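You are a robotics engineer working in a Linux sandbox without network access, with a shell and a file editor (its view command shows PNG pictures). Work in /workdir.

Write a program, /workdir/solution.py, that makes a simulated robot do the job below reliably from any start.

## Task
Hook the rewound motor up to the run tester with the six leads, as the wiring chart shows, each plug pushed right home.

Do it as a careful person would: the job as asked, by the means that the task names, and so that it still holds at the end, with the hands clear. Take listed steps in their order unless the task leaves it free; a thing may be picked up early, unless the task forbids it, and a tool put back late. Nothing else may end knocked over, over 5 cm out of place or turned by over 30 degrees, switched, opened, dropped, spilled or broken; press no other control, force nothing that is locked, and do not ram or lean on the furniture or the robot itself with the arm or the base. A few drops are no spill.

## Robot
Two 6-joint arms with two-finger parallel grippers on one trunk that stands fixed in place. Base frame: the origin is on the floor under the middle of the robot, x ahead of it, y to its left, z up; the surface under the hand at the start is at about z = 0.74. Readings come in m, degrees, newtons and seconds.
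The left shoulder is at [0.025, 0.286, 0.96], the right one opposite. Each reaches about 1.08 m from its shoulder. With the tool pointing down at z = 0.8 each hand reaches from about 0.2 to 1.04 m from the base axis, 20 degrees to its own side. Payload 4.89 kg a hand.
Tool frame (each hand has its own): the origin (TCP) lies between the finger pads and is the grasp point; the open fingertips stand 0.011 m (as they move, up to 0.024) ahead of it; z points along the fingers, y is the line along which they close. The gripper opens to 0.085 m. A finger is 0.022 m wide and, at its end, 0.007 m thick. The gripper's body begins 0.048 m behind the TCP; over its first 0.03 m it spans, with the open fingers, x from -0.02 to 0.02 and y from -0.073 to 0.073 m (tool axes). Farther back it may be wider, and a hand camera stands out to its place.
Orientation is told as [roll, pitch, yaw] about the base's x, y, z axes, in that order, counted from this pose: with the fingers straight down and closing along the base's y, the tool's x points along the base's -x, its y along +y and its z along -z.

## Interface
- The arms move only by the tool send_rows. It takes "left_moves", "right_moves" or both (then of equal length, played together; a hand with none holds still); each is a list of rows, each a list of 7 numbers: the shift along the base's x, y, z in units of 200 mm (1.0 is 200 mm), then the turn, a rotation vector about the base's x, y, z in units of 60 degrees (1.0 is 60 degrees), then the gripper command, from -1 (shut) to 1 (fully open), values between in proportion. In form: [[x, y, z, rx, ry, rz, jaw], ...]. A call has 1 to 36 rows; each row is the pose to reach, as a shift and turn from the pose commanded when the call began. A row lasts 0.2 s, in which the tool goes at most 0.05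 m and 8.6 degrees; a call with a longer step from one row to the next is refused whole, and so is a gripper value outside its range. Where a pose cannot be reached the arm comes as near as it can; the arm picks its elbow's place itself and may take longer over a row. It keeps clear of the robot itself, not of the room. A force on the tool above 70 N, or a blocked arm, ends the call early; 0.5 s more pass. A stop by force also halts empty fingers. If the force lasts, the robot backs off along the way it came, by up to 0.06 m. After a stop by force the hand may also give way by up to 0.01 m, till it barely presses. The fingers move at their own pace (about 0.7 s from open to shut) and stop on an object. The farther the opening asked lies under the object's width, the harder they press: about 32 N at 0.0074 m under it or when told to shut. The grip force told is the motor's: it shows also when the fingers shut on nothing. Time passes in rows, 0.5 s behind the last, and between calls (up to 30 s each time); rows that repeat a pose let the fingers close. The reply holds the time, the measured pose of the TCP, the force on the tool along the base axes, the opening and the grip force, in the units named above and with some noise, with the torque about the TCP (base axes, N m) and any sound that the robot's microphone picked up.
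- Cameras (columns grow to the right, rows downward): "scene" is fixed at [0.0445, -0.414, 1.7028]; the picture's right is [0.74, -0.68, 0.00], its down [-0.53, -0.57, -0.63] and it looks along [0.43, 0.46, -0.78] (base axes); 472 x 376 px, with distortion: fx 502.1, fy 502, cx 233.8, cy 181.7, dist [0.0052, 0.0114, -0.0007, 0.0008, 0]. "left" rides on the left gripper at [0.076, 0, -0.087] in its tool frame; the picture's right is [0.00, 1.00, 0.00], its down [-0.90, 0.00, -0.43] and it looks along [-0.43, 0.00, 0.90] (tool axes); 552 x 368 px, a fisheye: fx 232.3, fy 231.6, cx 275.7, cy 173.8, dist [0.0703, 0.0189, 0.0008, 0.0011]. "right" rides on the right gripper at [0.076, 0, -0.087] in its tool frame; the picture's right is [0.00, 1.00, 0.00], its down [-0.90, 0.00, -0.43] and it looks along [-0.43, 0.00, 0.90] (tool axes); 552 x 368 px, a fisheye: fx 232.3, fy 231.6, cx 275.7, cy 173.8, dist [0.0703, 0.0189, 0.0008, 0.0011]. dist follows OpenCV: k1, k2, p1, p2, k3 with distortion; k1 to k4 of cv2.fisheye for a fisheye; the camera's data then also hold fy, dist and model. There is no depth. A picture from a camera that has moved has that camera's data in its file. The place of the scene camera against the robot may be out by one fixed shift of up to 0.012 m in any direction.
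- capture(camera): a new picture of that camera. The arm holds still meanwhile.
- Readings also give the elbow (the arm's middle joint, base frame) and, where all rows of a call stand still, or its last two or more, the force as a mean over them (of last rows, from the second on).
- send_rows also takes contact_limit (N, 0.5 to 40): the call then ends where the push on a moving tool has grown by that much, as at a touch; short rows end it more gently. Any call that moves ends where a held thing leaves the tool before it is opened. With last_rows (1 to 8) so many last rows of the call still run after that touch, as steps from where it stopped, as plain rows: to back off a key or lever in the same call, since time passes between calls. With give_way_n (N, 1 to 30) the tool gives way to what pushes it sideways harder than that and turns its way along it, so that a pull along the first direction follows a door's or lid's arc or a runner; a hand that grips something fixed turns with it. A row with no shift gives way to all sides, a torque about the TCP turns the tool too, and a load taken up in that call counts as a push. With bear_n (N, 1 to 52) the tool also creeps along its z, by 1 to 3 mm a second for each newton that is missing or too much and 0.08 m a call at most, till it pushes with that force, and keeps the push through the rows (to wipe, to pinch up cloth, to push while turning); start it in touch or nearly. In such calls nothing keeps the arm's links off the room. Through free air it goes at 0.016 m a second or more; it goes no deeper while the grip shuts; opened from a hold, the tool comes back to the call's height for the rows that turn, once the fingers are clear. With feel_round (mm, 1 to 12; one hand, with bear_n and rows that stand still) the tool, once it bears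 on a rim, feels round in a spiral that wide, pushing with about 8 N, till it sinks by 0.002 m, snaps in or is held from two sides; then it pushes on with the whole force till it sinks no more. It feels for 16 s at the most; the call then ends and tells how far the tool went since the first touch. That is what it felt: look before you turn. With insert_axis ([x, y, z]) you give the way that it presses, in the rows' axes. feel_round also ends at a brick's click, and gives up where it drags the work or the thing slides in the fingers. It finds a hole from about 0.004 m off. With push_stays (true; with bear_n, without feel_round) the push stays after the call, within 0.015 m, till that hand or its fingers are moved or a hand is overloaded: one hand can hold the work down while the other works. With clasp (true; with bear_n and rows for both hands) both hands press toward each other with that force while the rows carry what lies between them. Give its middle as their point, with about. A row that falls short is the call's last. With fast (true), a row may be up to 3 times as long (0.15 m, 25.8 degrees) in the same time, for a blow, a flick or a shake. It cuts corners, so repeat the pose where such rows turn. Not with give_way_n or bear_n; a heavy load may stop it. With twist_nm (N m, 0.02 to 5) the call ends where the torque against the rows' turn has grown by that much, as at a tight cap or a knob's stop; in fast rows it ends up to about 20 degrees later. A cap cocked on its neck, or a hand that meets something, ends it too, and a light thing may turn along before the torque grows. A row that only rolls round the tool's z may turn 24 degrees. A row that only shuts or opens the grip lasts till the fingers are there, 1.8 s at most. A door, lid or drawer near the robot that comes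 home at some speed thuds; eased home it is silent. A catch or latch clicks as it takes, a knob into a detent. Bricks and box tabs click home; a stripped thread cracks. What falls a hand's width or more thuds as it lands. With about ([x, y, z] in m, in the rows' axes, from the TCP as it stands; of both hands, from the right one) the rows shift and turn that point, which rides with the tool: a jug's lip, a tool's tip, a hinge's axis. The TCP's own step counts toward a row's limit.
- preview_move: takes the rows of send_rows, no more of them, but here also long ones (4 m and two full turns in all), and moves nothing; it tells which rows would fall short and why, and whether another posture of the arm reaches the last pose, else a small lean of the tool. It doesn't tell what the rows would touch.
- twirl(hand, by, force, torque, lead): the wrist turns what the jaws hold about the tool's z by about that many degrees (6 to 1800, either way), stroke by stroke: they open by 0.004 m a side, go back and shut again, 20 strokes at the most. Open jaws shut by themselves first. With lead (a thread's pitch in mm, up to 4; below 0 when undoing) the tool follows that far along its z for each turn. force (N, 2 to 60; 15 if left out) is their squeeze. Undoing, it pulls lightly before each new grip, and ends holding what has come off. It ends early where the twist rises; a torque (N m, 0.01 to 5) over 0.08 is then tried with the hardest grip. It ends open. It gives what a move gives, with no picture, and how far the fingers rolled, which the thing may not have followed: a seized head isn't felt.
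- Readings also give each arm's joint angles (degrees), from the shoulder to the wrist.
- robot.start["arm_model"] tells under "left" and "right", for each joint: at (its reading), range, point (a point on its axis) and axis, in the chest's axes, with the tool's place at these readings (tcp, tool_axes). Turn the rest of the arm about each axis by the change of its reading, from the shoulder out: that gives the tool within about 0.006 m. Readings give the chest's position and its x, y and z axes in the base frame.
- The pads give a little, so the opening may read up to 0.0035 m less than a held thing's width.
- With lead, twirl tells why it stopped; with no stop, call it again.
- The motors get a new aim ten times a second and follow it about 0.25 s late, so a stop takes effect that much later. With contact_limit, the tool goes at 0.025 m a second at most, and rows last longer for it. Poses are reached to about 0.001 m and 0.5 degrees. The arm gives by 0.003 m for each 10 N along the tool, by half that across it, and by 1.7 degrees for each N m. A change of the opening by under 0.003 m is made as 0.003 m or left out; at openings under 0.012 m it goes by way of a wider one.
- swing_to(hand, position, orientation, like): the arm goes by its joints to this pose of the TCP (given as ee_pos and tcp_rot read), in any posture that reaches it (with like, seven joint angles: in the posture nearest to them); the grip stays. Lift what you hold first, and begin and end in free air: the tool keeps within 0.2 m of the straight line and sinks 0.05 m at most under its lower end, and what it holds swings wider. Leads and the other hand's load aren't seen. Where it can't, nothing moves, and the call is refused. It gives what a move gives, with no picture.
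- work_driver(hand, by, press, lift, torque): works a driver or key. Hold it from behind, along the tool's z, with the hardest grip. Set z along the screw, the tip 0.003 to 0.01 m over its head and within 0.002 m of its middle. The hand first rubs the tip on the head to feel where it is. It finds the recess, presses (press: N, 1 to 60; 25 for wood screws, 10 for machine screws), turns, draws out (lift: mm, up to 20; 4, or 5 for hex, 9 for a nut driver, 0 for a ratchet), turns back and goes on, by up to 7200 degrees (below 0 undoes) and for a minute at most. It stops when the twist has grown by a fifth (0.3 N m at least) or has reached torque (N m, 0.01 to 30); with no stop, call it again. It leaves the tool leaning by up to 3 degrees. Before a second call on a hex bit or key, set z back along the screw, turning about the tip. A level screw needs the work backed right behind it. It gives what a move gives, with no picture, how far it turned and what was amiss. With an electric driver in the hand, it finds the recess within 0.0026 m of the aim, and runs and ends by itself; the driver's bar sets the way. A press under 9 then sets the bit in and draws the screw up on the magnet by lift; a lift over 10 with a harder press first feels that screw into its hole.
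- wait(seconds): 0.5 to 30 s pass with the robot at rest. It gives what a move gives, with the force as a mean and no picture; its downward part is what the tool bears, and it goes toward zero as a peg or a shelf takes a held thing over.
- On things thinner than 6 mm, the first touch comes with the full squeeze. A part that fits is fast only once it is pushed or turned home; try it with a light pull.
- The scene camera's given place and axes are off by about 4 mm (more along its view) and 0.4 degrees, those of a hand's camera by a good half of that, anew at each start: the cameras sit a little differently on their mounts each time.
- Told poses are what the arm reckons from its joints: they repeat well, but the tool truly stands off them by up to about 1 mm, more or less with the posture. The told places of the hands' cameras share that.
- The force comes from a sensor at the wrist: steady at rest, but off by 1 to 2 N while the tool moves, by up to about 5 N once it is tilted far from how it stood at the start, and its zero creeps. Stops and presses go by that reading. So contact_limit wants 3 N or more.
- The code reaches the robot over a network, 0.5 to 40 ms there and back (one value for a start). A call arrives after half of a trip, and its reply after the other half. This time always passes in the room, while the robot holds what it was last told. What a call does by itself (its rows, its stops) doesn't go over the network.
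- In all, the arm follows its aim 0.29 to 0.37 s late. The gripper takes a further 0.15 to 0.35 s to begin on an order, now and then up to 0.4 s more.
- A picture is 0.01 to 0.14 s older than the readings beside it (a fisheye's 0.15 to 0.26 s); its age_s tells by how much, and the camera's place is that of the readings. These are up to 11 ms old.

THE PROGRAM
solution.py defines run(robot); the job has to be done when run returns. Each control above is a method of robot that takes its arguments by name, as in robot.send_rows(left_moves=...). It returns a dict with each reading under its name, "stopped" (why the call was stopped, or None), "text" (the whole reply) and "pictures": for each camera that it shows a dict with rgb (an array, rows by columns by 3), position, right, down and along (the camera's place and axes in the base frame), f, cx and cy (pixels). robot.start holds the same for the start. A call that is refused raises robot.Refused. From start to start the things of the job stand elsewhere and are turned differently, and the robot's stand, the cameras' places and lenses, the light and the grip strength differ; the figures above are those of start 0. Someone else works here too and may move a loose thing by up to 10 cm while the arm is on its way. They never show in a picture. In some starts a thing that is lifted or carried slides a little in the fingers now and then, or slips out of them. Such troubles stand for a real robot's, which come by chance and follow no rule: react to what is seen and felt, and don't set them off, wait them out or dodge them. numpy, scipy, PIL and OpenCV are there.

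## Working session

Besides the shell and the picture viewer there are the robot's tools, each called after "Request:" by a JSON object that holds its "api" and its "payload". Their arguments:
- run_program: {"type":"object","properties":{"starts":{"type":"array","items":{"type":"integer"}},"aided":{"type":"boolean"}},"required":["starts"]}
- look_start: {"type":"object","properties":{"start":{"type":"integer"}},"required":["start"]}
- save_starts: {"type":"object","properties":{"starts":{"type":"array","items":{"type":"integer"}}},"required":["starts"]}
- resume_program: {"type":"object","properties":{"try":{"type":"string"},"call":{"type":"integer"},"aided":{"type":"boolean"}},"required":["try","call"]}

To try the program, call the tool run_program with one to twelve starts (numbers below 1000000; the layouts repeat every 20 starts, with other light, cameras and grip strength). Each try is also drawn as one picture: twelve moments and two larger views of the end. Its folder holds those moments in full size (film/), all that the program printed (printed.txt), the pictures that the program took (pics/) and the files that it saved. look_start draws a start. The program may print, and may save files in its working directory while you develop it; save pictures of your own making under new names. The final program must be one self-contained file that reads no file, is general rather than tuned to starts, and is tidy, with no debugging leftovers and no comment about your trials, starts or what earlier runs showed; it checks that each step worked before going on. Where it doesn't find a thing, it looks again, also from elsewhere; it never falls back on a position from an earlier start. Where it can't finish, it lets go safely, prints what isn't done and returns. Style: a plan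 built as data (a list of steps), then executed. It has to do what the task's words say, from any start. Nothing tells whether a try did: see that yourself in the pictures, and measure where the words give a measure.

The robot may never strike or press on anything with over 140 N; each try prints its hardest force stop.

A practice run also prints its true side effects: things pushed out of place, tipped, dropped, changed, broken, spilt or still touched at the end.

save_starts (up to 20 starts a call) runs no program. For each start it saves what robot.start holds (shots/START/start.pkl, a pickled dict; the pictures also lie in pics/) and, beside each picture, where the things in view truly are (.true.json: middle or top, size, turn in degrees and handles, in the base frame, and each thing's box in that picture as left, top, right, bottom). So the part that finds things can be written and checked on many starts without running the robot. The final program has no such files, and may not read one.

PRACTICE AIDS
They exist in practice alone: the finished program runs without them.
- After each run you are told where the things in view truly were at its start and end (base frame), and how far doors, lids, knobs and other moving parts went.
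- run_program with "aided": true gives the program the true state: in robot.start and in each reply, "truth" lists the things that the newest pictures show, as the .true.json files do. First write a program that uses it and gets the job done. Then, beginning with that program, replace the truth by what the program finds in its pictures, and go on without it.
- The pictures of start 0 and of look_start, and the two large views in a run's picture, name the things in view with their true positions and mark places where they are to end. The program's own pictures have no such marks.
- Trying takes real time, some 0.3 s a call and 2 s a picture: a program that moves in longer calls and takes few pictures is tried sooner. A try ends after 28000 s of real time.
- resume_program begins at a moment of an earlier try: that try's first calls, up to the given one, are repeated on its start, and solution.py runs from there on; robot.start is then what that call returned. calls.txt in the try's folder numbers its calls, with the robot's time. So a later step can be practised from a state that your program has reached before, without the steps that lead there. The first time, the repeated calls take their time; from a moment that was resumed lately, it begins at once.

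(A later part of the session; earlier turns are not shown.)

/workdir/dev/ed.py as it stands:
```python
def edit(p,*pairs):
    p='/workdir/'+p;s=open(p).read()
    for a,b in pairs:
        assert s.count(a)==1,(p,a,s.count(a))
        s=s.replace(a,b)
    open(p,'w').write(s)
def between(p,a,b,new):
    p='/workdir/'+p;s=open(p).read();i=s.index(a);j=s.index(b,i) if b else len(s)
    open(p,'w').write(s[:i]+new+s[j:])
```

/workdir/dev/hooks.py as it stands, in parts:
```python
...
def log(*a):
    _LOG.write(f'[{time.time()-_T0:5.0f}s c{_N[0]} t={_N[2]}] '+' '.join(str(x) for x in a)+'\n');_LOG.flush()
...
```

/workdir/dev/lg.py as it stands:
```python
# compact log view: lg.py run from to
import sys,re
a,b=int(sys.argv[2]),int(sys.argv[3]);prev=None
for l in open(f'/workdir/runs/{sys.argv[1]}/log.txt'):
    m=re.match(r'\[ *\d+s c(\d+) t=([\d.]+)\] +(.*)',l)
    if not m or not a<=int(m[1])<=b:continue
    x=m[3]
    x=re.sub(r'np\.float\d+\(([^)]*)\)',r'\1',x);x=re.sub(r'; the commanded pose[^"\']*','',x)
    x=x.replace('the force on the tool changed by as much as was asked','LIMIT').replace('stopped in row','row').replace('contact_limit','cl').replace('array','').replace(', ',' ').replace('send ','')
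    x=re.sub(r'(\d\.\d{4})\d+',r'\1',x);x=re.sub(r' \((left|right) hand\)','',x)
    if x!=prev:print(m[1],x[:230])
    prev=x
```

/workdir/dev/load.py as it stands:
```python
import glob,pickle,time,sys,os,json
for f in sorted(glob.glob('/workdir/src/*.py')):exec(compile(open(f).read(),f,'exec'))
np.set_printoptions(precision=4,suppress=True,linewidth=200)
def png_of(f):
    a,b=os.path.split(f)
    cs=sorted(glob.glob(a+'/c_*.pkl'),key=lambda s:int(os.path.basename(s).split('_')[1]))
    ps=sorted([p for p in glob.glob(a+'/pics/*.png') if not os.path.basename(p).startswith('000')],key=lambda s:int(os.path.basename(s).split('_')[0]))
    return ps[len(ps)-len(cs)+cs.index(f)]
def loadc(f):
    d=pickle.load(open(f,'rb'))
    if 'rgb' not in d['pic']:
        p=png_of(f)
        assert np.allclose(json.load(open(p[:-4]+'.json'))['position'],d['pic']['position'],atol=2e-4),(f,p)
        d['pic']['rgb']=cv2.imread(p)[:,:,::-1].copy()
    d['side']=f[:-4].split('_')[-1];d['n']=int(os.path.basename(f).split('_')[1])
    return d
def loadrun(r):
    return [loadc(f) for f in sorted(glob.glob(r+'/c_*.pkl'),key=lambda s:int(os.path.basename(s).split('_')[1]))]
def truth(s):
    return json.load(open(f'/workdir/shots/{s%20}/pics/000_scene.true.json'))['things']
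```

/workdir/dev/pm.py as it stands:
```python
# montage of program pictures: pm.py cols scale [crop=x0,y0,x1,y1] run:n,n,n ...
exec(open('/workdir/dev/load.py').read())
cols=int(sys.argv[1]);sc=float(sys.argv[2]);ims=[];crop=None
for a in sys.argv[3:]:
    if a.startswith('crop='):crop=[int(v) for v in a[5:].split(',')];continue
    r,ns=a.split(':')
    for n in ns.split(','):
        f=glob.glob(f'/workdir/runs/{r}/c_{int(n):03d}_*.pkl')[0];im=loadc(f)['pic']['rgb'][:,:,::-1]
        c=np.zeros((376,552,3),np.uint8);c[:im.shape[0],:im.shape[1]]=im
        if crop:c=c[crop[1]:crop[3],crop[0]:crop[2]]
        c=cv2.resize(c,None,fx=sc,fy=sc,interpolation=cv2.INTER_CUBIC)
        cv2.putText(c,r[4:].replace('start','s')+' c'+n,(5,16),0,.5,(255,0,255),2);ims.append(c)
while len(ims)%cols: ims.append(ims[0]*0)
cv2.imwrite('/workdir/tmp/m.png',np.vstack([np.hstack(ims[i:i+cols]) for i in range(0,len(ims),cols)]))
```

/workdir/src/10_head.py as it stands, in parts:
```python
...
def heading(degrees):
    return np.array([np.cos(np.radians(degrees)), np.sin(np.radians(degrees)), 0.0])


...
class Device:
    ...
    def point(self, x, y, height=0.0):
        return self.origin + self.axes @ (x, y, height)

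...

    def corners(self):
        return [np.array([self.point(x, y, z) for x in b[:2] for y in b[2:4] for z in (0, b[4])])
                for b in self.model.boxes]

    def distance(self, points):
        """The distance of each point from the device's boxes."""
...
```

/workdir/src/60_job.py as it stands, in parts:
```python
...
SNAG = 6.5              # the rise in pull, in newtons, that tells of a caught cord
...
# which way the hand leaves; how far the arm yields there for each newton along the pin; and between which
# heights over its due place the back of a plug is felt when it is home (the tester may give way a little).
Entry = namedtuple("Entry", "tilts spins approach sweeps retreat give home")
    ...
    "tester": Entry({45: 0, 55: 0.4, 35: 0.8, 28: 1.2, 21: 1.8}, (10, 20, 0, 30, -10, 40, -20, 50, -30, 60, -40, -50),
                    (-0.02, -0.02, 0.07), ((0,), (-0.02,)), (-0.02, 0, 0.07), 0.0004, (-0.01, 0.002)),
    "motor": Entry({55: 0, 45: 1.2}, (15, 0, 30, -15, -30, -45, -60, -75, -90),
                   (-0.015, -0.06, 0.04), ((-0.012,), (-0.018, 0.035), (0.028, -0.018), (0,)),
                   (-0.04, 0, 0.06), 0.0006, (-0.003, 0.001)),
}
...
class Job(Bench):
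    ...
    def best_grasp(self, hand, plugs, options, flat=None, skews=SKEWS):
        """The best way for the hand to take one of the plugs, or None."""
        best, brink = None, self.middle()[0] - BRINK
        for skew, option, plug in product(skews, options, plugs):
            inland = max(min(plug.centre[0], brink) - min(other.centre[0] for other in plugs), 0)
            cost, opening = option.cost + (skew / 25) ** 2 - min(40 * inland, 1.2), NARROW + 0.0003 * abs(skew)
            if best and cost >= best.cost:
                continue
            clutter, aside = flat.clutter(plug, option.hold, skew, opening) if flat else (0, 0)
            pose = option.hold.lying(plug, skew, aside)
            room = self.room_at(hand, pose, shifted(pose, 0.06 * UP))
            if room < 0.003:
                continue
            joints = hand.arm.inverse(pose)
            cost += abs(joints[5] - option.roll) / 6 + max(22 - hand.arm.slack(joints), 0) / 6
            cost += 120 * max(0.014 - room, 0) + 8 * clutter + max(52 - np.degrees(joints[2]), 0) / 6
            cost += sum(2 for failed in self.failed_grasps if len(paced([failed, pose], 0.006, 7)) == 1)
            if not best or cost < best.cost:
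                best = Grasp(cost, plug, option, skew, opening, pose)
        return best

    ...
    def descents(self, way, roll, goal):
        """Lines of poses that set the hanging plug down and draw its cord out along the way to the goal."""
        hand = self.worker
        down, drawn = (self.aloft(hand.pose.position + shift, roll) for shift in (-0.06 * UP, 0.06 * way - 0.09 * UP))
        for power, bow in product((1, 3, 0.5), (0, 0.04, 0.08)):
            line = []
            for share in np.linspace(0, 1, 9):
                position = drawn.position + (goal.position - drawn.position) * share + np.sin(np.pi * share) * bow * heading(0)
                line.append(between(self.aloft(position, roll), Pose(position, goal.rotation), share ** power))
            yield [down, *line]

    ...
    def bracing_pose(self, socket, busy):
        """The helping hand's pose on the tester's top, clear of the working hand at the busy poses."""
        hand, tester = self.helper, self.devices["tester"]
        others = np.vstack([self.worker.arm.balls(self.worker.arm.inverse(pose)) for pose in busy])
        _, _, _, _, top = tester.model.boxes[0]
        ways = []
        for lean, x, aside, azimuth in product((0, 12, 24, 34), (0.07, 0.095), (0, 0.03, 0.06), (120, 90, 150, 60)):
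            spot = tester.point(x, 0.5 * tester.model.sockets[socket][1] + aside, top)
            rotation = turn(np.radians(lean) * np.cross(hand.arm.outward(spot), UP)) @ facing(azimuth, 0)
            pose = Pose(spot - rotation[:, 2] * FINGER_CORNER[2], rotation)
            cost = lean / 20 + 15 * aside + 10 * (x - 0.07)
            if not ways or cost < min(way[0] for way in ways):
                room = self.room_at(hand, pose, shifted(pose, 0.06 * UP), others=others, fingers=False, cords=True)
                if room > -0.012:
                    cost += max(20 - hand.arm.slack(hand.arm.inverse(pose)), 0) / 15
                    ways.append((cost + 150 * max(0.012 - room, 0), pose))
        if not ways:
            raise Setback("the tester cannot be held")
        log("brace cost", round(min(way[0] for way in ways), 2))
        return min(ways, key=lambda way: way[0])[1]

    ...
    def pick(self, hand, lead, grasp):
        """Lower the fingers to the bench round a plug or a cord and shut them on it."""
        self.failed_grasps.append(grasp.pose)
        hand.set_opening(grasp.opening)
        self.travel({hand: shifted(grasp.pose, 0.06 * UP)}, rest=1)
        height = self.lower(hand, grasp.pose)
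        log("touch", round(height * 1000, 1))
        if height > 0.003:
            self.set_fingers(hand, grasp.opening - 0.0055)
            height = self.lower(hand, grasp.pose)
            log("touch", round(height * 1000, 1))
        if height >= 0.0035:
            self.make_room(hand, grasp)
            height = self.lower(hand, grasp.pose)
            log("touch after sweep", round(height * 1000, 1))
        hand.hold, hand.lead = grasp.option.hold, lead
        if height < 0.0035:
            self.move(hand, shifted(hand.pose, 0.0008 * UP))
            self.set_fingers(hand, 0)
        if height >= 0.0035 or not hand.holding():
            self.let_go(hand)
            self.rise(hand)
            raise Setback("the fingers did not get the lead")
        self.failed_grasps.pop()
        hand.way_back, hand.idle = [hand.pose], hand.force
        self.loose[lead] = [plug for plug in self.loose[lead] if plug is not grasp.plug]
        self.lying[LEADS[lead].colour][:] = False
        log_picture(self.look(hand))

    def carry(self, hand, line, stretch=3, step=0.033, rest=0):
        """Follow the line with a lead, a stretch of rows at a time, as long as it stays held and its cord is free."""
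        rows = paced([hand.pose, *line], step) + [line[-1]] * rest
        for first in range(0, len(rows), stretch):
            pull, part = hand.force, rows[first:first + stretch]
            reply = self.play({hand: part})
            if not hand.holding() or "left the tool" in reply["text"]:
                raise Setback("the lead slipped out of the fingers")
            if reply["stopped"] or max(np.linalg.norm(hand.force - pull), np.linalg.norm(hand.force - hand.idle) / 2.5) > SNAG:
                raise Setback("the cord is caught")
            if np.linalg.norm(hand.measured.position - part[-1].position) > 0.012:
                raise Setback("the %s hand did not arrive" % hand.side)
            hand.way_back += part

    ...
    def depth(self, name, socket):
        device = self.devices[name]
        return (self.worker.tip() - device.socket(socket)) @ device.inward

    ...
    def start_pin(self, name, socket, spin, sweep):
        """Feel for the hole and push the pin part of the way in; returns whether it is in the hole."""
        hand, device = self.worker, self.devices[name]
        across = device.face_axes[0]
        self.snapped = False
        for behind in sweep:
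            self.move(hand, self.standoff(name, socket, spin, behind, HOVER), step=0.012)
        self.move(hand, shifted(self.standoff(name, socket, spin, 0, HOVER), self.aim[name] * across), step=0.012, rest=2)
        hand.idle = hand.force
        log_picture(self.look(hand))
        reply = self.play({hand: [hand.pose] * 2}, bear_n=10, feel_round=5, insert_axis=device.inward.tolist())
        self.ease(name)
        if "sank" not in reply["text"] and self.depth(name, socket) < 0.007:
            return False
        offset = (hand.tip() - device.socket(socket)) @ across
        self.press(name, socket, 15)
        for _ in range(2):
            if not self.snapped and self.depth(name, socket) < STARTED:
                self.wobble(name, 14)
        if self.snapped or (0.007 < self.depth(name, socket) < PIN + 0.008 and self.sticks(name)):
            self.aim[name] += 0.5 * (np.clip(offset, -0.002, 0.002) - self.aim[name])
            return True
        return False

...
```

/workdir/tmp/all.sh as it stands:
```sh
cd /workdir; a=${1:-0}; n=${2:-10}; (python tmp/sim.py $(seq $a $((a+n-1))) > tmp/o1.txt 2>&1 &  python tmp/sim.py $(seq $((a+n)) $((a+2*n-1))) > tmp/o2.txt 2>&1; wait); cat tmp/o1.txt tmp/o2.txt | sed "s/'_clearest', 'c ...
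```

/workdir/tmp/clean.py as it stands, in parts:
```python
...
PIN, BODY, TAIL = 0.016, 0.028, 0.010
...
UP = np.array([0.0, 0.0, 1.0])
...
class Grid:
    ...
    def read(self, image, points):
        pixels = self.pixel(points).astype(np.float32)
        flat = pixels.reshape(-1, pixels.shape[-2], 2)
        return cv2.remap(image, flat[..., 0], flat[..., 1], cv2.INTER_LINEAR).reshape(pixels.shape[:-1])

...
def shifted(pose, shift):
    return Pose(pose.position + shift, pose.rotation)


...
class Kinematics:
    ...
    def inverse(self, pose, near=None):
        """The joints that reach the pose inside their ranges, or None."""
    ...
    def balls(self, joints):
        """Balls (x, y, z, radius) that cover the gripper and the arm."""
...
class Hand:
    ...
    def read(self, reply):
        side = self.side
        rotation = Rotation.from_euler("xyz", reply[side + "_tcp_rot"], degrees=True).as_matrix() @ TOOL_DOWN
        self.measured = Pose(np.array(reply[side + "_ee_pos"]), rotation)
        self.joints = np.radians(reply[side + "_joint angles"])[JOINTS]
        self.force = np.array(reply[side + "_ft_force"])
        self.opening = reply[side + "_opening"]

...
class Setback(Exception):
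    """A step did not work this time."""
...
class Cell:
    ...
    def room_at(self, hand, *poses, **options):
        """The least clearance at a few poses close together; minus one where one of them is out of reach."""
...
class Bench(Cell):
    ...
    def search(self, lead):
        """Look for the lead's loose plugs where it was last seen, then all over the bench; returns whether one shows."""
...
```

```bash
cd /workdir && python dev/pm.py 4 0.8 043_start94:365,397,637,644,696,765,898,938 && cp tmp/m.png tmp/m1.png; python dev/pm.py 4 0.85 043_start109:469,493,582,623,639,664,781,786; python dev/lg.py 043_start97 738 766 | cut -c1-150
```

```text
738 R3 p=[0.401 -0.1014 1.2905] r=[-0.2 33.7 168.4] F=[-0.8 0.5 0.4] o=0.0116  
739 R2 p=[0.4013 -0.1016 1.3208] r=[-0.2 36.1 -176.1] F=[0.0 1.7 0.7] o=0.0116  
740 R22 p=[0.4729 -0.4854 1.3207] r=[-0.1 36.2 130.2] F=[-1.2 -1.7 1.1] o=0.0116  
741 cap scene
742 prev   ['every row is in reach']
743 R20 p=[0.4416 -0.1801 0.88] r=[-14.1 44.1 156.7] F=[-0.8 0.7 1.3] o=0.0116  
744 cap right
744 recheck ['T1' 'T2'] 2 [ 0.7922 -0.5552  0.8516]
745 R4 p=[0.4634 -0.1622 0.8098] r=[-14.0 44.0 157.2] F=[-0.7 1.2 2.0] o=0.0116  
745 brace cost 0.0
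746 prev   ['every row is in reach']
747 L25 p=[0.6149 -0.1646 0.9433] r=[0.0 0.1 -60.2] F=[-0.7 -0.4 0.0] o=0.0  
748 L4 p=[0.6151 -0.1652 0.8998] r=[0.0 0.1 -60.1] F=[-0.4 -0.2 0.6] o=0.0  
749 L8 p=[0.6152 -0.1654 0.8832] r=[0.0 0.1 -60.1] F=[-0.5 -0.6 1.4] o=0.0 {'cl': 4} ["row 8: LIMIT's line as far along as the tool got"]
749 brace touch -0.3
750 L4 p=[0.6151 -0.1655 0.8832] r=[0.1 0.1 -60.1] F=[-7.6 5.8 44.7] o=0.0 {'bear_n': 50 'push_stays': True} 
751 cap right
751 recheck ['T1' 'T2'] 2 [-0.1523 -0.1611 -0.2277]
752 R3 p=[0.492 -0.1697 0.8093] r=[-14.1 44.1 157.2] F=[-1.4 1.0 0.9] o=0.0116  
753 R3 p=[0.492 -0.1697 0.8093] r=[-14.1 44.1 157.2] F=[-1.2 1.2 0.9] o=0.0116  
754 cap right
755 R2 p=[0.5179 -0.1759 0.8186] r=[-11.5 36.5 160.4] F=[-0.1 1.3 1.0] o=0.0116 {'bear_n': 10 'feel_round': 5} ['the right tool went since the first t
755 tip [19.  -0.5  2.8] -1.1
756 R1 p=[0.5181 -0.1762 0.8204] r=[-11.4 36.3 160.6] F=[-13.6 1.7 5.6] o=0.0116  
756 tip [19.2 -0.7  4.5] 12.2
757 R1 p=[0.5186 -0.1765 0.8209] r=[-11.5 36.3 160.7] F=[-13.1 3.2 4.5] o=0.0116  
757 tip [19.7 -0.7  5. ] 12.0
758 R1 p=[0.5193 -0.1772 0.8212] r=[-11.5 36.3 160.7] F=[-2.0 1.5 0.3] o=0.0116  ['row 1: the force on the tool passed its limit at 70 N (the readings
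758 tip [20.6 -1.3  5.3] 0.8
759 R1 p=[0.5204 -0.1774 0.8222] r=[-11.5 36.2 160.8] F=[-10.3 1.6 3.0] o=0.0116  
759 tip [21.6 -1.1  6.2] 9.0
760 R1 p=[0.5211 -0.1784 0.8225] r=[-11.5 36.0 161.0] F=[-16.0 1.2 3.9] o=0.0116  
760 tip [22.4 -1.8  6.4] 14.4
761 R1 p=[0.521 -0.1786 0.8227] r=[-11.5 36.3 160.7] F=[-0.3 1.3 0.5] o=0.0116  
762 R2 p=[0.5184 -0.1772 0.8219] r=[-11.5 36.3 160.7] F=[0.3 1.3 0.9] o=0.0116  
762 pull 1.4
763 R1 p=[0.5184 -0.1772 0.8219] r=[-11.5 36.3 160.7] F=[0.6 1.1 0.9] o=0.0116  
764 cap right
765 R6 p=[0.4941 -0.1718 0.8219] r=[-11.5 36.3 160.7] F=[0.1 1.2 1.0] o=0.0116  
765 SETBACK ('first white',) the plug did not go home 
766 cap scene
```

View /workdir/tmp/m1.png

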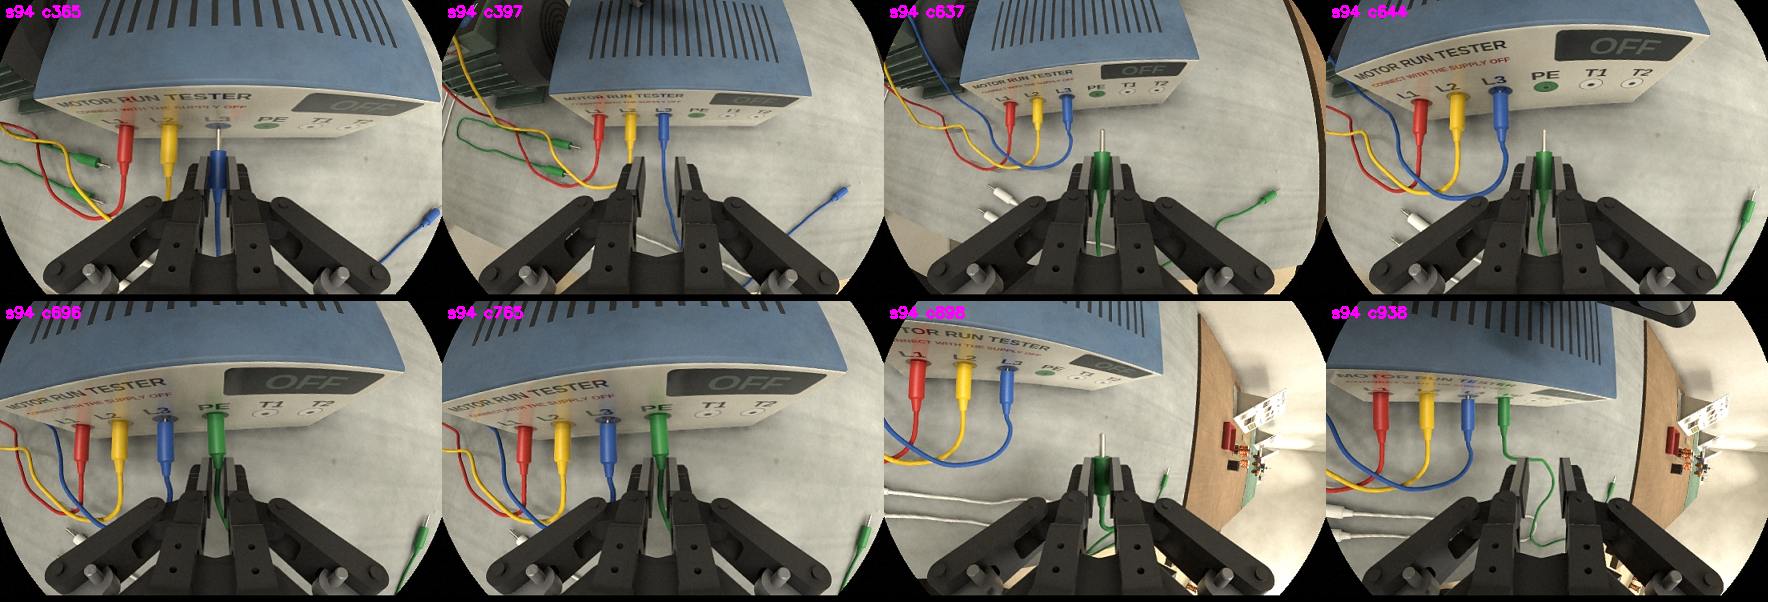

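View /workdir/tmp/m.png

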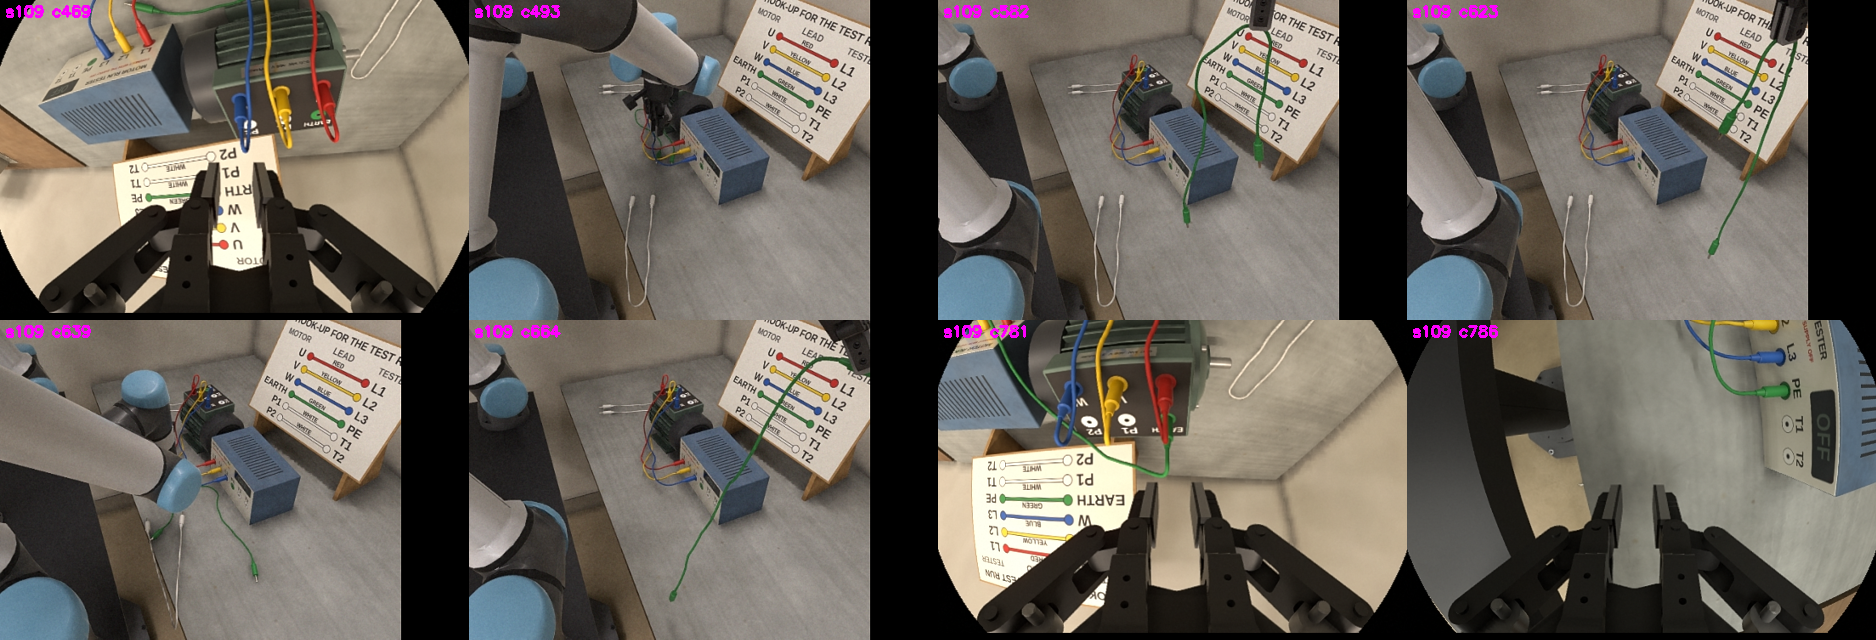

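```bash
cd /workdir && python dev/lg.py 043_start94 512 531 | cut -c1-170; python - <<'E'
import re
for l in open('/workdir/runs/043_start94/log.txt'):
    m=re.search(r' c(\d+) .*send ([RL])\d+ p=(\[.*?\]) .*F=\[(.*?)\]',l)
    if m and 462<int(m[1])<640:
        F=[float(x) for x in m[4].split(',')]
        if sum(f*f for f in F)>25:print(m[1],m[2],m[3],F)
E
sed -n '/    def pick(self/,/    def carry/p' src/60_job.py | tail -14; python dev/pm.py 4 0.8 043_start94:512,527,530,533; python dev/lg.py 043_start109 623 660 | grep -v prev | cut -c1-110 | head -32
```

```text
512 cap right
512 shown green [(([ 0.456  -0.1411]) -20 0.97)]
512 grasp right 1.49 [ 0.456  -0.1411] -20 tilt 35 spin 0 skew 0 (0.04 -0.002)
513 prev   ['every row is in reach']
514 R6 p=[0.4465 -0.1358 0.8266] r=[-0.1 34.8 159.8] F=[-3.2 -0.4 -2.1] o=0.0215  
515 R4 p=[0.4538 -0.125 0.8016] r=[-2.8 36.6 158.5] F=[15.1 24.3 43.0] o=0.0299  
516 R8 p=[0.4557 -0.1231 0.805] r=[-3.6 37.1 158.0] F=[0.1 4.5 9.7] o=0.0255 {'cl': 4} ["row 3: LIMIT's line as far along as the tool go"]
516 touch 39.4
517 R1 p=[0.4564 -0.1216 0.8057] r=[-3.7 37.0 158.0] F=[2.0 7.7 11.0] o=0.022  
518 R3 p=[0.4542 -0.1227 0.8075] r=[-4.3 36.9 157.5] F=[-2.5 4.5 10.2] o=0.0183  ['row 3: the held thing left the tool']
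519 R17 p=[0.4544 -0.121 0.8092] r=[-4.7 37.0 157.3] F=[-4.9 1.2 4.8] o=0.0183 {'cl': 4} ['row 2: the held thing left the tool']
519 touch 43.6
520 R4 p=[0.4543 -0.1219 0.8067] r=[-4.8 37.0 157.3] F=[-5.0 0.4 1.5] o=0.0351  
521 R2 p=[0.4499 -0.1292 0.7929] r=[-0.9 35.7 159.7] F=[3.6 20.7 18.5] o=0.0409  
522 R1 p=[0.4498 -0.1284 0.7938] r=[-0.9 35.6 159.8] F=[4.9 22.9 21.7] o=0.0313  
523 R2 p=[0.4498 -0.1282 0.7934] r=[-1.1 35.9 159.7] F=[2.1 21.6 30.6] o=0.0316  
524 R8 p=[0.4511 -0.1268 0.7945] r=[-1.4 36.3 159.4] F=[-1.3 3.3 2.8] o=0.0307 {'cl': 4} ["row 3: LIMIT's line as far along as the tool go"]
524 touch after sweep 28.9
525 R1 p=[0.4512 -0.1267 0.7947] r=[-1.5 36.4 159.4] F=[-1.0 3.7 2.5] o=0.0307  
526 R5 p=[0.453 -0.1301 0.8393] r=[-1.4 36.0 159.6] F=[7.7 0.3 -36.4] o=0.0287  
526 SETBACK ('green',) the fingers did not get the lead 
527 cap scene
527 ===== plug_tester green
527 far cost right 1.23
528 prev   ['every row is in reach']
529 R7 p=[0.4312 -0.1293 0.8896] r=[0.8 27.4 164.2] F=[-2.5 -0.3 -2.3] o=0.0209  ['row 3: the held thing left the tool']
529 SETBACK ('green',) the right hand did not arrive 
530 cap scene
530 ===== plug_tester green
530 far cost right 1.23
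530 BRING OUT
530 spot [-0.2    0.055] 0.009
530 far cost right 0.65
531 prev   ['every row is in reach']
515 R [0.4538, -0.125, 0.8016] [15.1, 24.3, 43.0]
516 R [0.4557, -0.1231, 0.805] [0.1, 4.5, 9.7]
517 R [0.4564, -0.1216, 0.8057] [2.0, 7.7, 11.0]
518 R [0.4542, -0.1227, 0.8075] [-2.5, 4.5, 10.2]
519 R [0.4544, -0.121, 0.8092] [-4.9, 1.2, 4.8]
520 R [0.4543, -0.1219, 0.8067] [-5.0, 0.4, 1.5]
521 R [0.4499, -0.1292, 0.7929] [3.6, 20.7, 18.5]
522 R [0.4498, -0.1284, 0.7938] [4.9, 22.9, 21.7]
523 R [0.4498, -0.1282, 0.7934] [2.1, 21.6, 30.6]
526 R [0.453, -0.1301, 0.8393] [7.7, 0.3, -36.4]
633 R [0.4436, -0.4947, 1.3199] [-3.4, 0.2, -3.8]
        if height < 0.0035:
            self.move(hand, shifted(hand.pose, 0.0008 * UP))
            self.set_fingers(hand, 0)
        if height >= 0.0035 or not hand.holding():
            self.let_go(hand)
            self.rise(hand)
            raise Setback("the fingers did not get the lead")
        self.failed_grasps.pop()
        hand.way_back, hand.idle = [hand.pose], hand.force
        self.loose[lead] = [plug for plug in self.loose[lead] if plug is not grasp.plug]
        self.lying[LEADS[lead].colour][:] = False
        log_picture(self.look(hand))

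    def carry(self, hand, line, stretch=3, step=0.033, rest=0):
623 cap scene
625 R23 p=[0.3587 -0.0497 0.8398] r=[0.2 4.1 -123.7] F=[-0.1 -0.4 0.3] o=0.0029  
626 R4 p=[0.3588 -0.0494 0.7797] r=[0.2 4.1 -123.2] F=[-0.3 -0.4 0.4] o=0.0029  
627 R8 p=[0.3593 -0.0492 0.766] r=[0.2 4.1 -123.2] F=[-0.1 -0.4 1.1] o=0.0029 {'cl': 4} ["row 8: LIMIT's line 
628 R1 p=[0.3593 -0.0492 0.7662] r=[0.2 4.1 -123.2] F=[-0.1 -0.3 0.9] o=0.0029  
629 R1 p=[0.3593 -0.0492 0.7661] r=[0.2 4.1 -123.2] F=[-0.2 -0.3 0.1] o=0.0209  
630 R4 p=[0.3592 -0.0497 0.8269] r=[0.2 4.1 -123.2] F=[-0.4 -0.2 -0.1] o=0.0209  
630 far cost right -0.76
632 R23 p=[0.4134 -0.2762 0.8751] r=[-7.7 4.5 43.5] F=[-0.3 0.2 0.1] o=0.0209  
633 R8 p=[0.4288 -0.3389 0.8755] r=[-0.3 11.7 89.7] F=[-0.2 -0.1 -0.2] o=0.0209  
634 cap right
634 shown green []
634 far cost right 2.07
636 R21 p=[0.3477 -0.1567 0.8759] r=[8.2 3.2 -75.5] F=[-0.3 -0.6 -0.1] o=0.0209  
637 R8 p=[0.3245 -0.104 0.8756] r=[0.0 12.3 -122.9] F=[-0.4 -0.7 0.1] o=0.0209  
638 cap right
638 shown green []
638 far cost right None
638 SETBACK ('green',) no plug of the lead can be taken 
639 cap scene
639 ===== plug_tester green
641 R21 p=[0.3098 -0.0783 0.8753] r=[-2.3 -9.7 40.5] F=[-0.1 -0.7 0.0] o=0.0209  
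642 R20 p=[0.2976 -0.0569 0.8756] r=[0.1 11.9 179.7] F=[-0.4 -0.6 0.0] o=0.0209  
643 cap right
643 shown green [(([ 0.2863 -0.1356]) -149 0.96) (([ 0.4636 -0.2946]) -106 0.85)]
643 far cost right -0.13
645 R13 p=[0.4596 -0.2395 0.875] r=[0.1 12.2 94.4] F=[-0.5 0.4 -0.3] o=0.0209  
646 cap right
646 shown green [(([ 0.4591 -0.3131]) -109 0.97)]
646 grasp right 1.13 [ 0.4591 -0.3131] -109 tilt 45 spin 10 skew 20 (0.0 0)
648 R6 p=[0.4615 -0.2975 0.8251] r=[0.0 45.0 91.2] F=[0.0 0.3 -0.5] o=0.0266  
649 R4 p=[0.4599 -0.2994 0.78] r=[0.0 45.0 91.2] F=[0.2 0.4 -0.3] o=0.0266  
```

View /workdir/tmp/m.png

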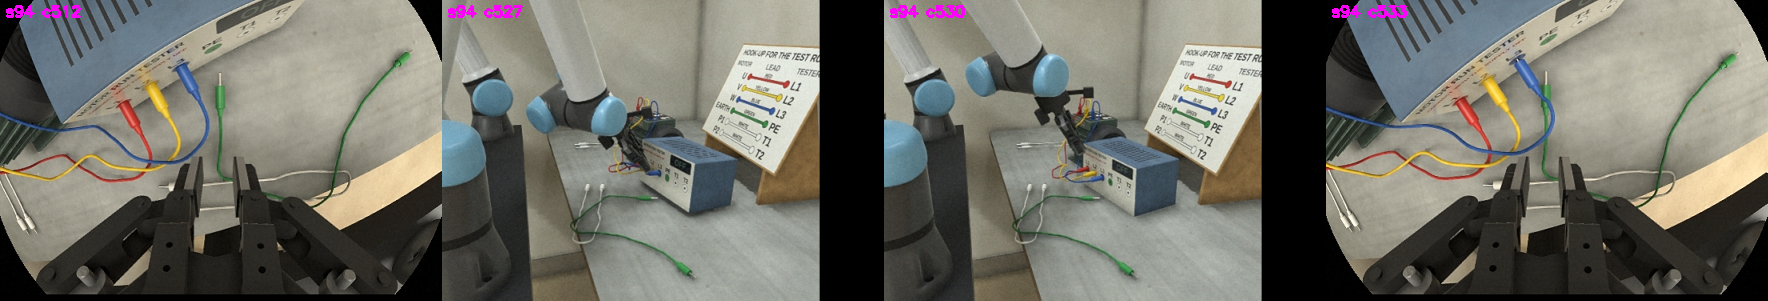

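```bash
cd /workdir && python - <<'E'
import re,glob
ok=[];bad=[]
for f in sorted(glob.glob('runs/04[013]*/log.txt')):
    L=open(f).read().split('\n')
    for k,l in enumerate(L):
        if 'feel_round' in l:
            d=None;snap='snap' in l;res=None
            for x in L[k+1:k+80]:
                m=re.search(r'tip \[(.*?)\]',x)
                if m and d is None:d=max(abs(float(v)) for v in m[1].split()[::2])
                if 'GAUGE' in x or 'SEAT' in x:res=1;break
                if 'SETBACK' in x or 'feel_round' in x:res=0;break
            if d is not None and not snap:(ok if res else bad).append(d)
print(len(ok),sorted(ok)[-25:]);print(sorted(bad))
E
python - <<'E'
exec(open('/workdir/dev/ed.py').read())
edit('/workdir/src/60_job.py',
('room = self.room_at(hand, pose, shifted(pose, 0.06 * UP))\n            if room < 0.003:','room = self.room_at(hand, *(shifted(pose, rise * UP) for rise in (0, 0.02, 0.04, 0.06)))\n            if room < 0.003:'),
('        if height > 0.003:\n','        if 0.003 < height < 0.02:\n'),
('        if height >= 0.0035:\n            self.make_room','        if 0.0035 <= height < 0.02:\n            self.make_room'),
('0.0004, (-0.01, 0.002))','0.0004, (-0.01, 0.004))'),
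('(-0.003, 0.001))','(-0.003, 0.0016))'),
('(the tester may give way a little)','(the tester may have shifted)'),
('''        others = np.vstack([self.worker.arm.balls(self.worker.arm.inverse(pose)) for pose in busy])
''','''        postures = [self.worker.arm.inverse(pose, self.worker.joints) for pose in busy]
        if any(joints is None for joints in postures):
            raise Setback("the socket is out of reach")
        others = np.vstack([self.worker.arm.balls(joints) for joints in postures])
'''))
E
cat dev/final.py
```

```text
288 [13.4, 13.7, 13.7, 13.8, 13.9, 14.0, 14.0, 14.1, 14.2, 14.2, 14.3, 14.4, 14.6, 14.8, 15.1, 15.2, 15.6, 15.8, 15.9, 15.9, 16.0, 16.1, 16.2, 16.2, 16.7]
[1.2, 5.6, 7.6, 8.0, 8.4, 9.1, 15.8, 17.6, 19.0]
# builds the clean program from src/: drops the log and log_picture statements
import ast,glob,sys
text=''.join(open(f).read() for f in sorted(glob.glob('/workdir/src/*.py')))
lines=text.split('\n');drop=set()
for n in ast.walk(ast.parse(text)):
    if isinstance(n,ast.Expr) and isinstance(n.value,ast.Call) and getattr(n.value.func,'id','') in('log','log_picture'):
        drop|=set(range(n.lineno-1,n.end_lineno))
out='\n'.join(l for i,l in enumerate(lines) if i not in drop)
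ast.parse(out);open(sys.argv[1] if len(sys.argv)>1 else '/workdir/solution.py','w').write(out)
print(len(out.split('\n')),'lines, longest',max(map(len,out.split('\n'))))
Traceback (most recent call last):
  File "<stdin>", line 2, in <module>
  File "<string>", line 2, in edit
FileNotFoundError: [Errno 2] No such file or directory: '/workdir//workdir/src/60_job.py'
```

```bash
cd /workdir && python - <<'E'
exec(open('/workdir/dev/ed.py').read())
edit('src/60_job.py',
('room = self.room_at(hand, pose, shifted(pose, 0.06 * UP))\n            if room < 0.003:','room = self.room_at(hand, *(shifted(pose, rise * UP) for rise in (0, 0.02, 0.04, 0.06)))\n            if room < 0.003:'),
('        if height > 0.003:\n','        if 0.003 < height < 0.02:\n'),
('        if height >= 0.0035:\n            self.make_room','        if 0.0035 <= height < 0.02:\n            self.make_room'),
('0.0004, (-0.01, 0.002))','0.0004, (-0.01, 0.004))'),
('(-0.003, 0.001))','(-0.003, 0.0016))'),
('(the tester may give way a little)','(the tester may have shifted)'),
('''        if "sank" not in reply["text"] and self.depth(name, socket) < 0.007:
            return False
''','''        missed = "sank" not in reply["text"] and self.depth(name, socket) < 0.007
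        slid_back = not self.snapped and self.depth(name, socket) > PIN + 0.0013
        if missed or slid_back:
            return False
'''),
('''        others = np.vstack([self.worker.arm.balls(self.worker.arm.inverse(pose)) for pose in busy])
''','''        postures = [self.worker.arm.inverse(pose, self.worker.joints) for pose in busy]
        if any(joints is None for joints in postures):
            raise Setback("the socket is out of reach")
        others = np.vstack([self.worker.arm.balls(joints) for joints in postures])
'''))
E
python dev/final.py tmp/clean.py && python - <<'E'
import ast,re,collections
src=open('/workdir/tmp/clean.py').read();t=ast.parse(src)
words=collections.Counter(re.findall(r'[A-Za-z_]\w*',re.sub(r'"""(.|\n)*?"""|#.*','',src)))
for n in ast.walk(t):
    if isinstance(n,(ast.FunctionDef,ast.ClassDef)) and words[n.name]<2 and not n.name.startswith('__'):print('unused def',n.name)
    if isinstance(n,ast.FunctionDef):
        st={x.id for x in ast.walk(n) if isinstance(x,ast.Name) and isinstance(x.ctx,ast.Store)}|{a.arg for a in n.args.args}
        ld={x.id for x in ast.walk(n) if isinstance(x,ast.Name) and isinstance(x.ctx,ast.Load)}
        u=st-ld-{'_','self'}
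        if u:print('unused local',n.name,u)
for n in t.body:
    if isinstance(n,ast.Assign):
        for x in ast.walk(n.targets[0]):
            if isinstance(x,ast.Name) and words[x.id]<2:print('unused const',x.id)
    if isinstance(n,(ast.Import,ast.ImportFrom)):
        for a in n.names:
            if words[a.asname or a.name]<2:print('unused import',a.name)
for a in {x.attr for x in ast.walk(t) if isinstance(x,ast.Attribute) and isinstance(x.ctx,ast.Store)}:
    if not any(isinstance(x,ast.Attribute) and x.attr==a and isinstance(x.ctx,ast.Load) for x in ast.walk(t)):print('attr never read',a)
print([ (i+1,len(l)) for i,l in enumerate(src.split('\n')) if len(l)>125]);print(re.findall(r'.*\b(?:log|print|open)\b.*',src))
E
(N=2 sh tmp/all.sh 0 10) 2>&1 | cut -c1-400
```

```text
1785 lines, longest 127
unused def run
unused def corners
[(1220, 127), (1337, 127)]
['        """The spot where the lead\'s cord lies most in the open, away from the spots to avoid; or None."""', '        """With either hand, move a plug of the lead to the open bench; returns False if no plug can be taken."""', '        """Take the lead by its cord and draw it out, so that a plug comes to lie on the open bench."""', '                print("Not done: the plug in %s stands a little proud and will not come out again" % socket)', '            print("Not done: %s: %s" % (" ".join((step.action, *step.arguments)), trouble))']
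0 [] 1 [w2] 2 [w2] 3 [w2] 4 [w2] 5 [] 6 [w2] 7 [w2] 8 [w2] 9 [green, w2] 10 [w2] 11 [w2] 12 [w2] 13 [w2] 14 [] 15 [w2] 16 [w2] 17 [red, w2] 18 [w2] 19 [w2] 
```

```bash
cd /workdir && grep -n "#" tmp/clean.py | cut -c1-170; tail -48 tmp/clean.py
```

```text
12:# ---------------------------------------------------------------- the things of the job (metres)
20:# The wiring chart.
31:# A device's frame: origin amid its sockets, x away from the robot, y to the left.
32:# Sockets are name: (x, y, colour); boxes are (x from, x to, y from, y to, height).
48:# ---------------------------------------------------------------- geometry
129:# ---------------------------------------------------------------- pictures
219:# ---------------------------------------------------------------- finding the devices
355:# ---------------------------------------------------------------- finding plugs and cords
357:# A lying plug: the middle of its body, the way its pin points, and how well it matched.
508:# ---------------------------------------------------------------- the arms
516:# Balls (x, y, z, radius) that cover the nearly shut gripper; the first FINGER_BALLS are its fingertips.
722:# ---------------------------------------------------------------- moving about the bench
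725:BASE_RADIUS = 0.15      # how near the wrist may come to the axis that the arm swings about
726:STAND = (0.18, 0.80)    # how far ahead and how high the plate under the arms reaches
727:# Ways round an obstacle: (rise, bow towards the robot) of a straight crossing, and degrees for each joint of a swing.
898:# ---------------------------------------------------------------- keeping track of what lies on the bench
902:# Where to look for a lost plug, from the point midway between the devices.
905:# From where a device is looked at once plugs stand in it: (azimuth, tilt) of the hand.
1083:# ---------------------------------------------------------------- handling the leads
1085:GRIP_BACK = 0.020       # how far behind its front a plug is taken
1086:STANDOFF = 0.035        # how far before its socket a pin stops for a last look
1087:HOVER = 0.005           # and from how far it feels for the hole
1088:HANG = 0.58             # the height of the hand from which a lead hangs clear of the bench
1089:SPAN = 0.44             # how far from one plug the other may lie with the cord still slack
1090:SNAG = 6.5              # the rise in pull, in newtons, that tells of a caught cord
1091:AWKWARD = 2.5           # the cost of a grasp from which the plug is first moved to a better place
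1092:BRINK = 0.15            # how far in front of the devices the strip along the bench's edge begins
1094:STARTED = 0.0095        # the depth short of which a pin that won't go on is wedged
1095:WOBBLE = 3              # degrees that the hand rocks to free it
1096:# For each device: how the fingers may lean on the plug and the hand be spun about the pin, best first; from where
1097:# the hand comes to the socket; by which places behind or in front of it the pin sweeps cords aside, best first;
1098:# which way the hand leaves; how far the arm yields there for each newton along the pin; and between which
1099:# heights over its due place the back of a plug is felt when it is home (the tester may have shifted).
1109:# A way to hold a plug for its socket, with the last joint's angle there; and a way to take a lying plug so.
1126:    # ------------------------------------------------------------ choosing
1262:    # ------------------------------------------------------------ taking up, carrying and putting down
1468:    # ------------------------------------------------------------ plugging in
1742:# ---------------------------------------------------------------- the plan
1744:# Each step is a method of the job, its arguments, and how often it is tried. The tester's sockets are filled from
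1745:# left to right, so that no cord on its way to the motor crosses a socket that is still free.
1751:    *WIRING,    # a second round takes up what the first one had to leave
    def withdraw(self):
        for hand in self.hands.values():
            self.park(hand)


# ---------------------------------------------------------------- the plan

# Each step is a method of the job, its arguments, and how often it is tried. The tester's sockets are filled from
# left to right, so that no cord on its way to the motor crosses a socket that is still free.
Step = namedtuple("Step", "action arguments tries")
WIRING = [Step(action, (lead,), 8) for lead in LEADS for action in ("plug_tester", "plug_motor")]
PLAN = [
    Step("survey", (), 3),
    *WIRING,
    *WIRING,    # a second round takes up what the first one had to leave
    Step("withdraw", (), 3),
]


def perform(job, step):
    """Try a step until it works; returns None, or else what went wrong last."""
    trouble = None
    for _ in range(step.tries):
        try:
            getattr(job, step.action)(*step.arguments)
            return None
        except Exception as setback:
            trouble = setback
        try:
            job.recover()
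        except Exception as setback:
            trouble = setback
    return trouble


def execute(job, plan):
    troubles = {}
    for step in plan:
        troubles[step] = perform(job, step)
        if not job.devices:
            break
    for step, trouble in troubles.items():
        if trouble:
            print("Not done: %s: %s" % (" ".join((step.action, *step.arguments)), trouble))


def run(robot):
    execute(Job(robot), PLAN)
```

```bash
cd /workdir && python - <<'E'
exec(open('/workdir/dev/ed.py').read())
edit('src/10_head.py',('''    def corners(self):
        return [np.array([self.point(x, y, z) for x in b[:2] for y in b[2:4] for z in (0, b[4])])
                for b in self.model.boxes]

''',''))
edit('src/60_job.py',
('''                position = drawn.position + (goal.position - drawn.position) * share + np.sin(np.pi * share) * bow * heading(0)
''','''                position = drawn.position + (goal.position - drawn.position) * share + (np.sin(np.pi * share) * bow, 0, 0)
'''),
('''            if reply["stopped"] or max(np.linalg.norm(hand.force - pull), np.linalg.norm(hand.force - hand.idle) / 2.5) > SNAG:
''','''            strain = max(np.linalg.norm(hand.force - pull), np.linalg.norm(hand.force - hand.idle) / 2.5)
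            if reply["stopped"] or strain > SNAG:
'''),
("STANDOFF = 0.035        # how far before its socket a pin stops for a last look","STANDOFF = 0.035        # how far before its socket a pin stops before it goes in"))
E
N=2 sh tmp/all.sh 8 1 | cut -c1-200; python dev/final.py && python -m py_compile solution.py && cp solution.py tmp/clean_044.py && grep -c "log" solution.py
```

```text
8 [w2] 9 [green, w2] 
1782 lines, longest 124
2
```

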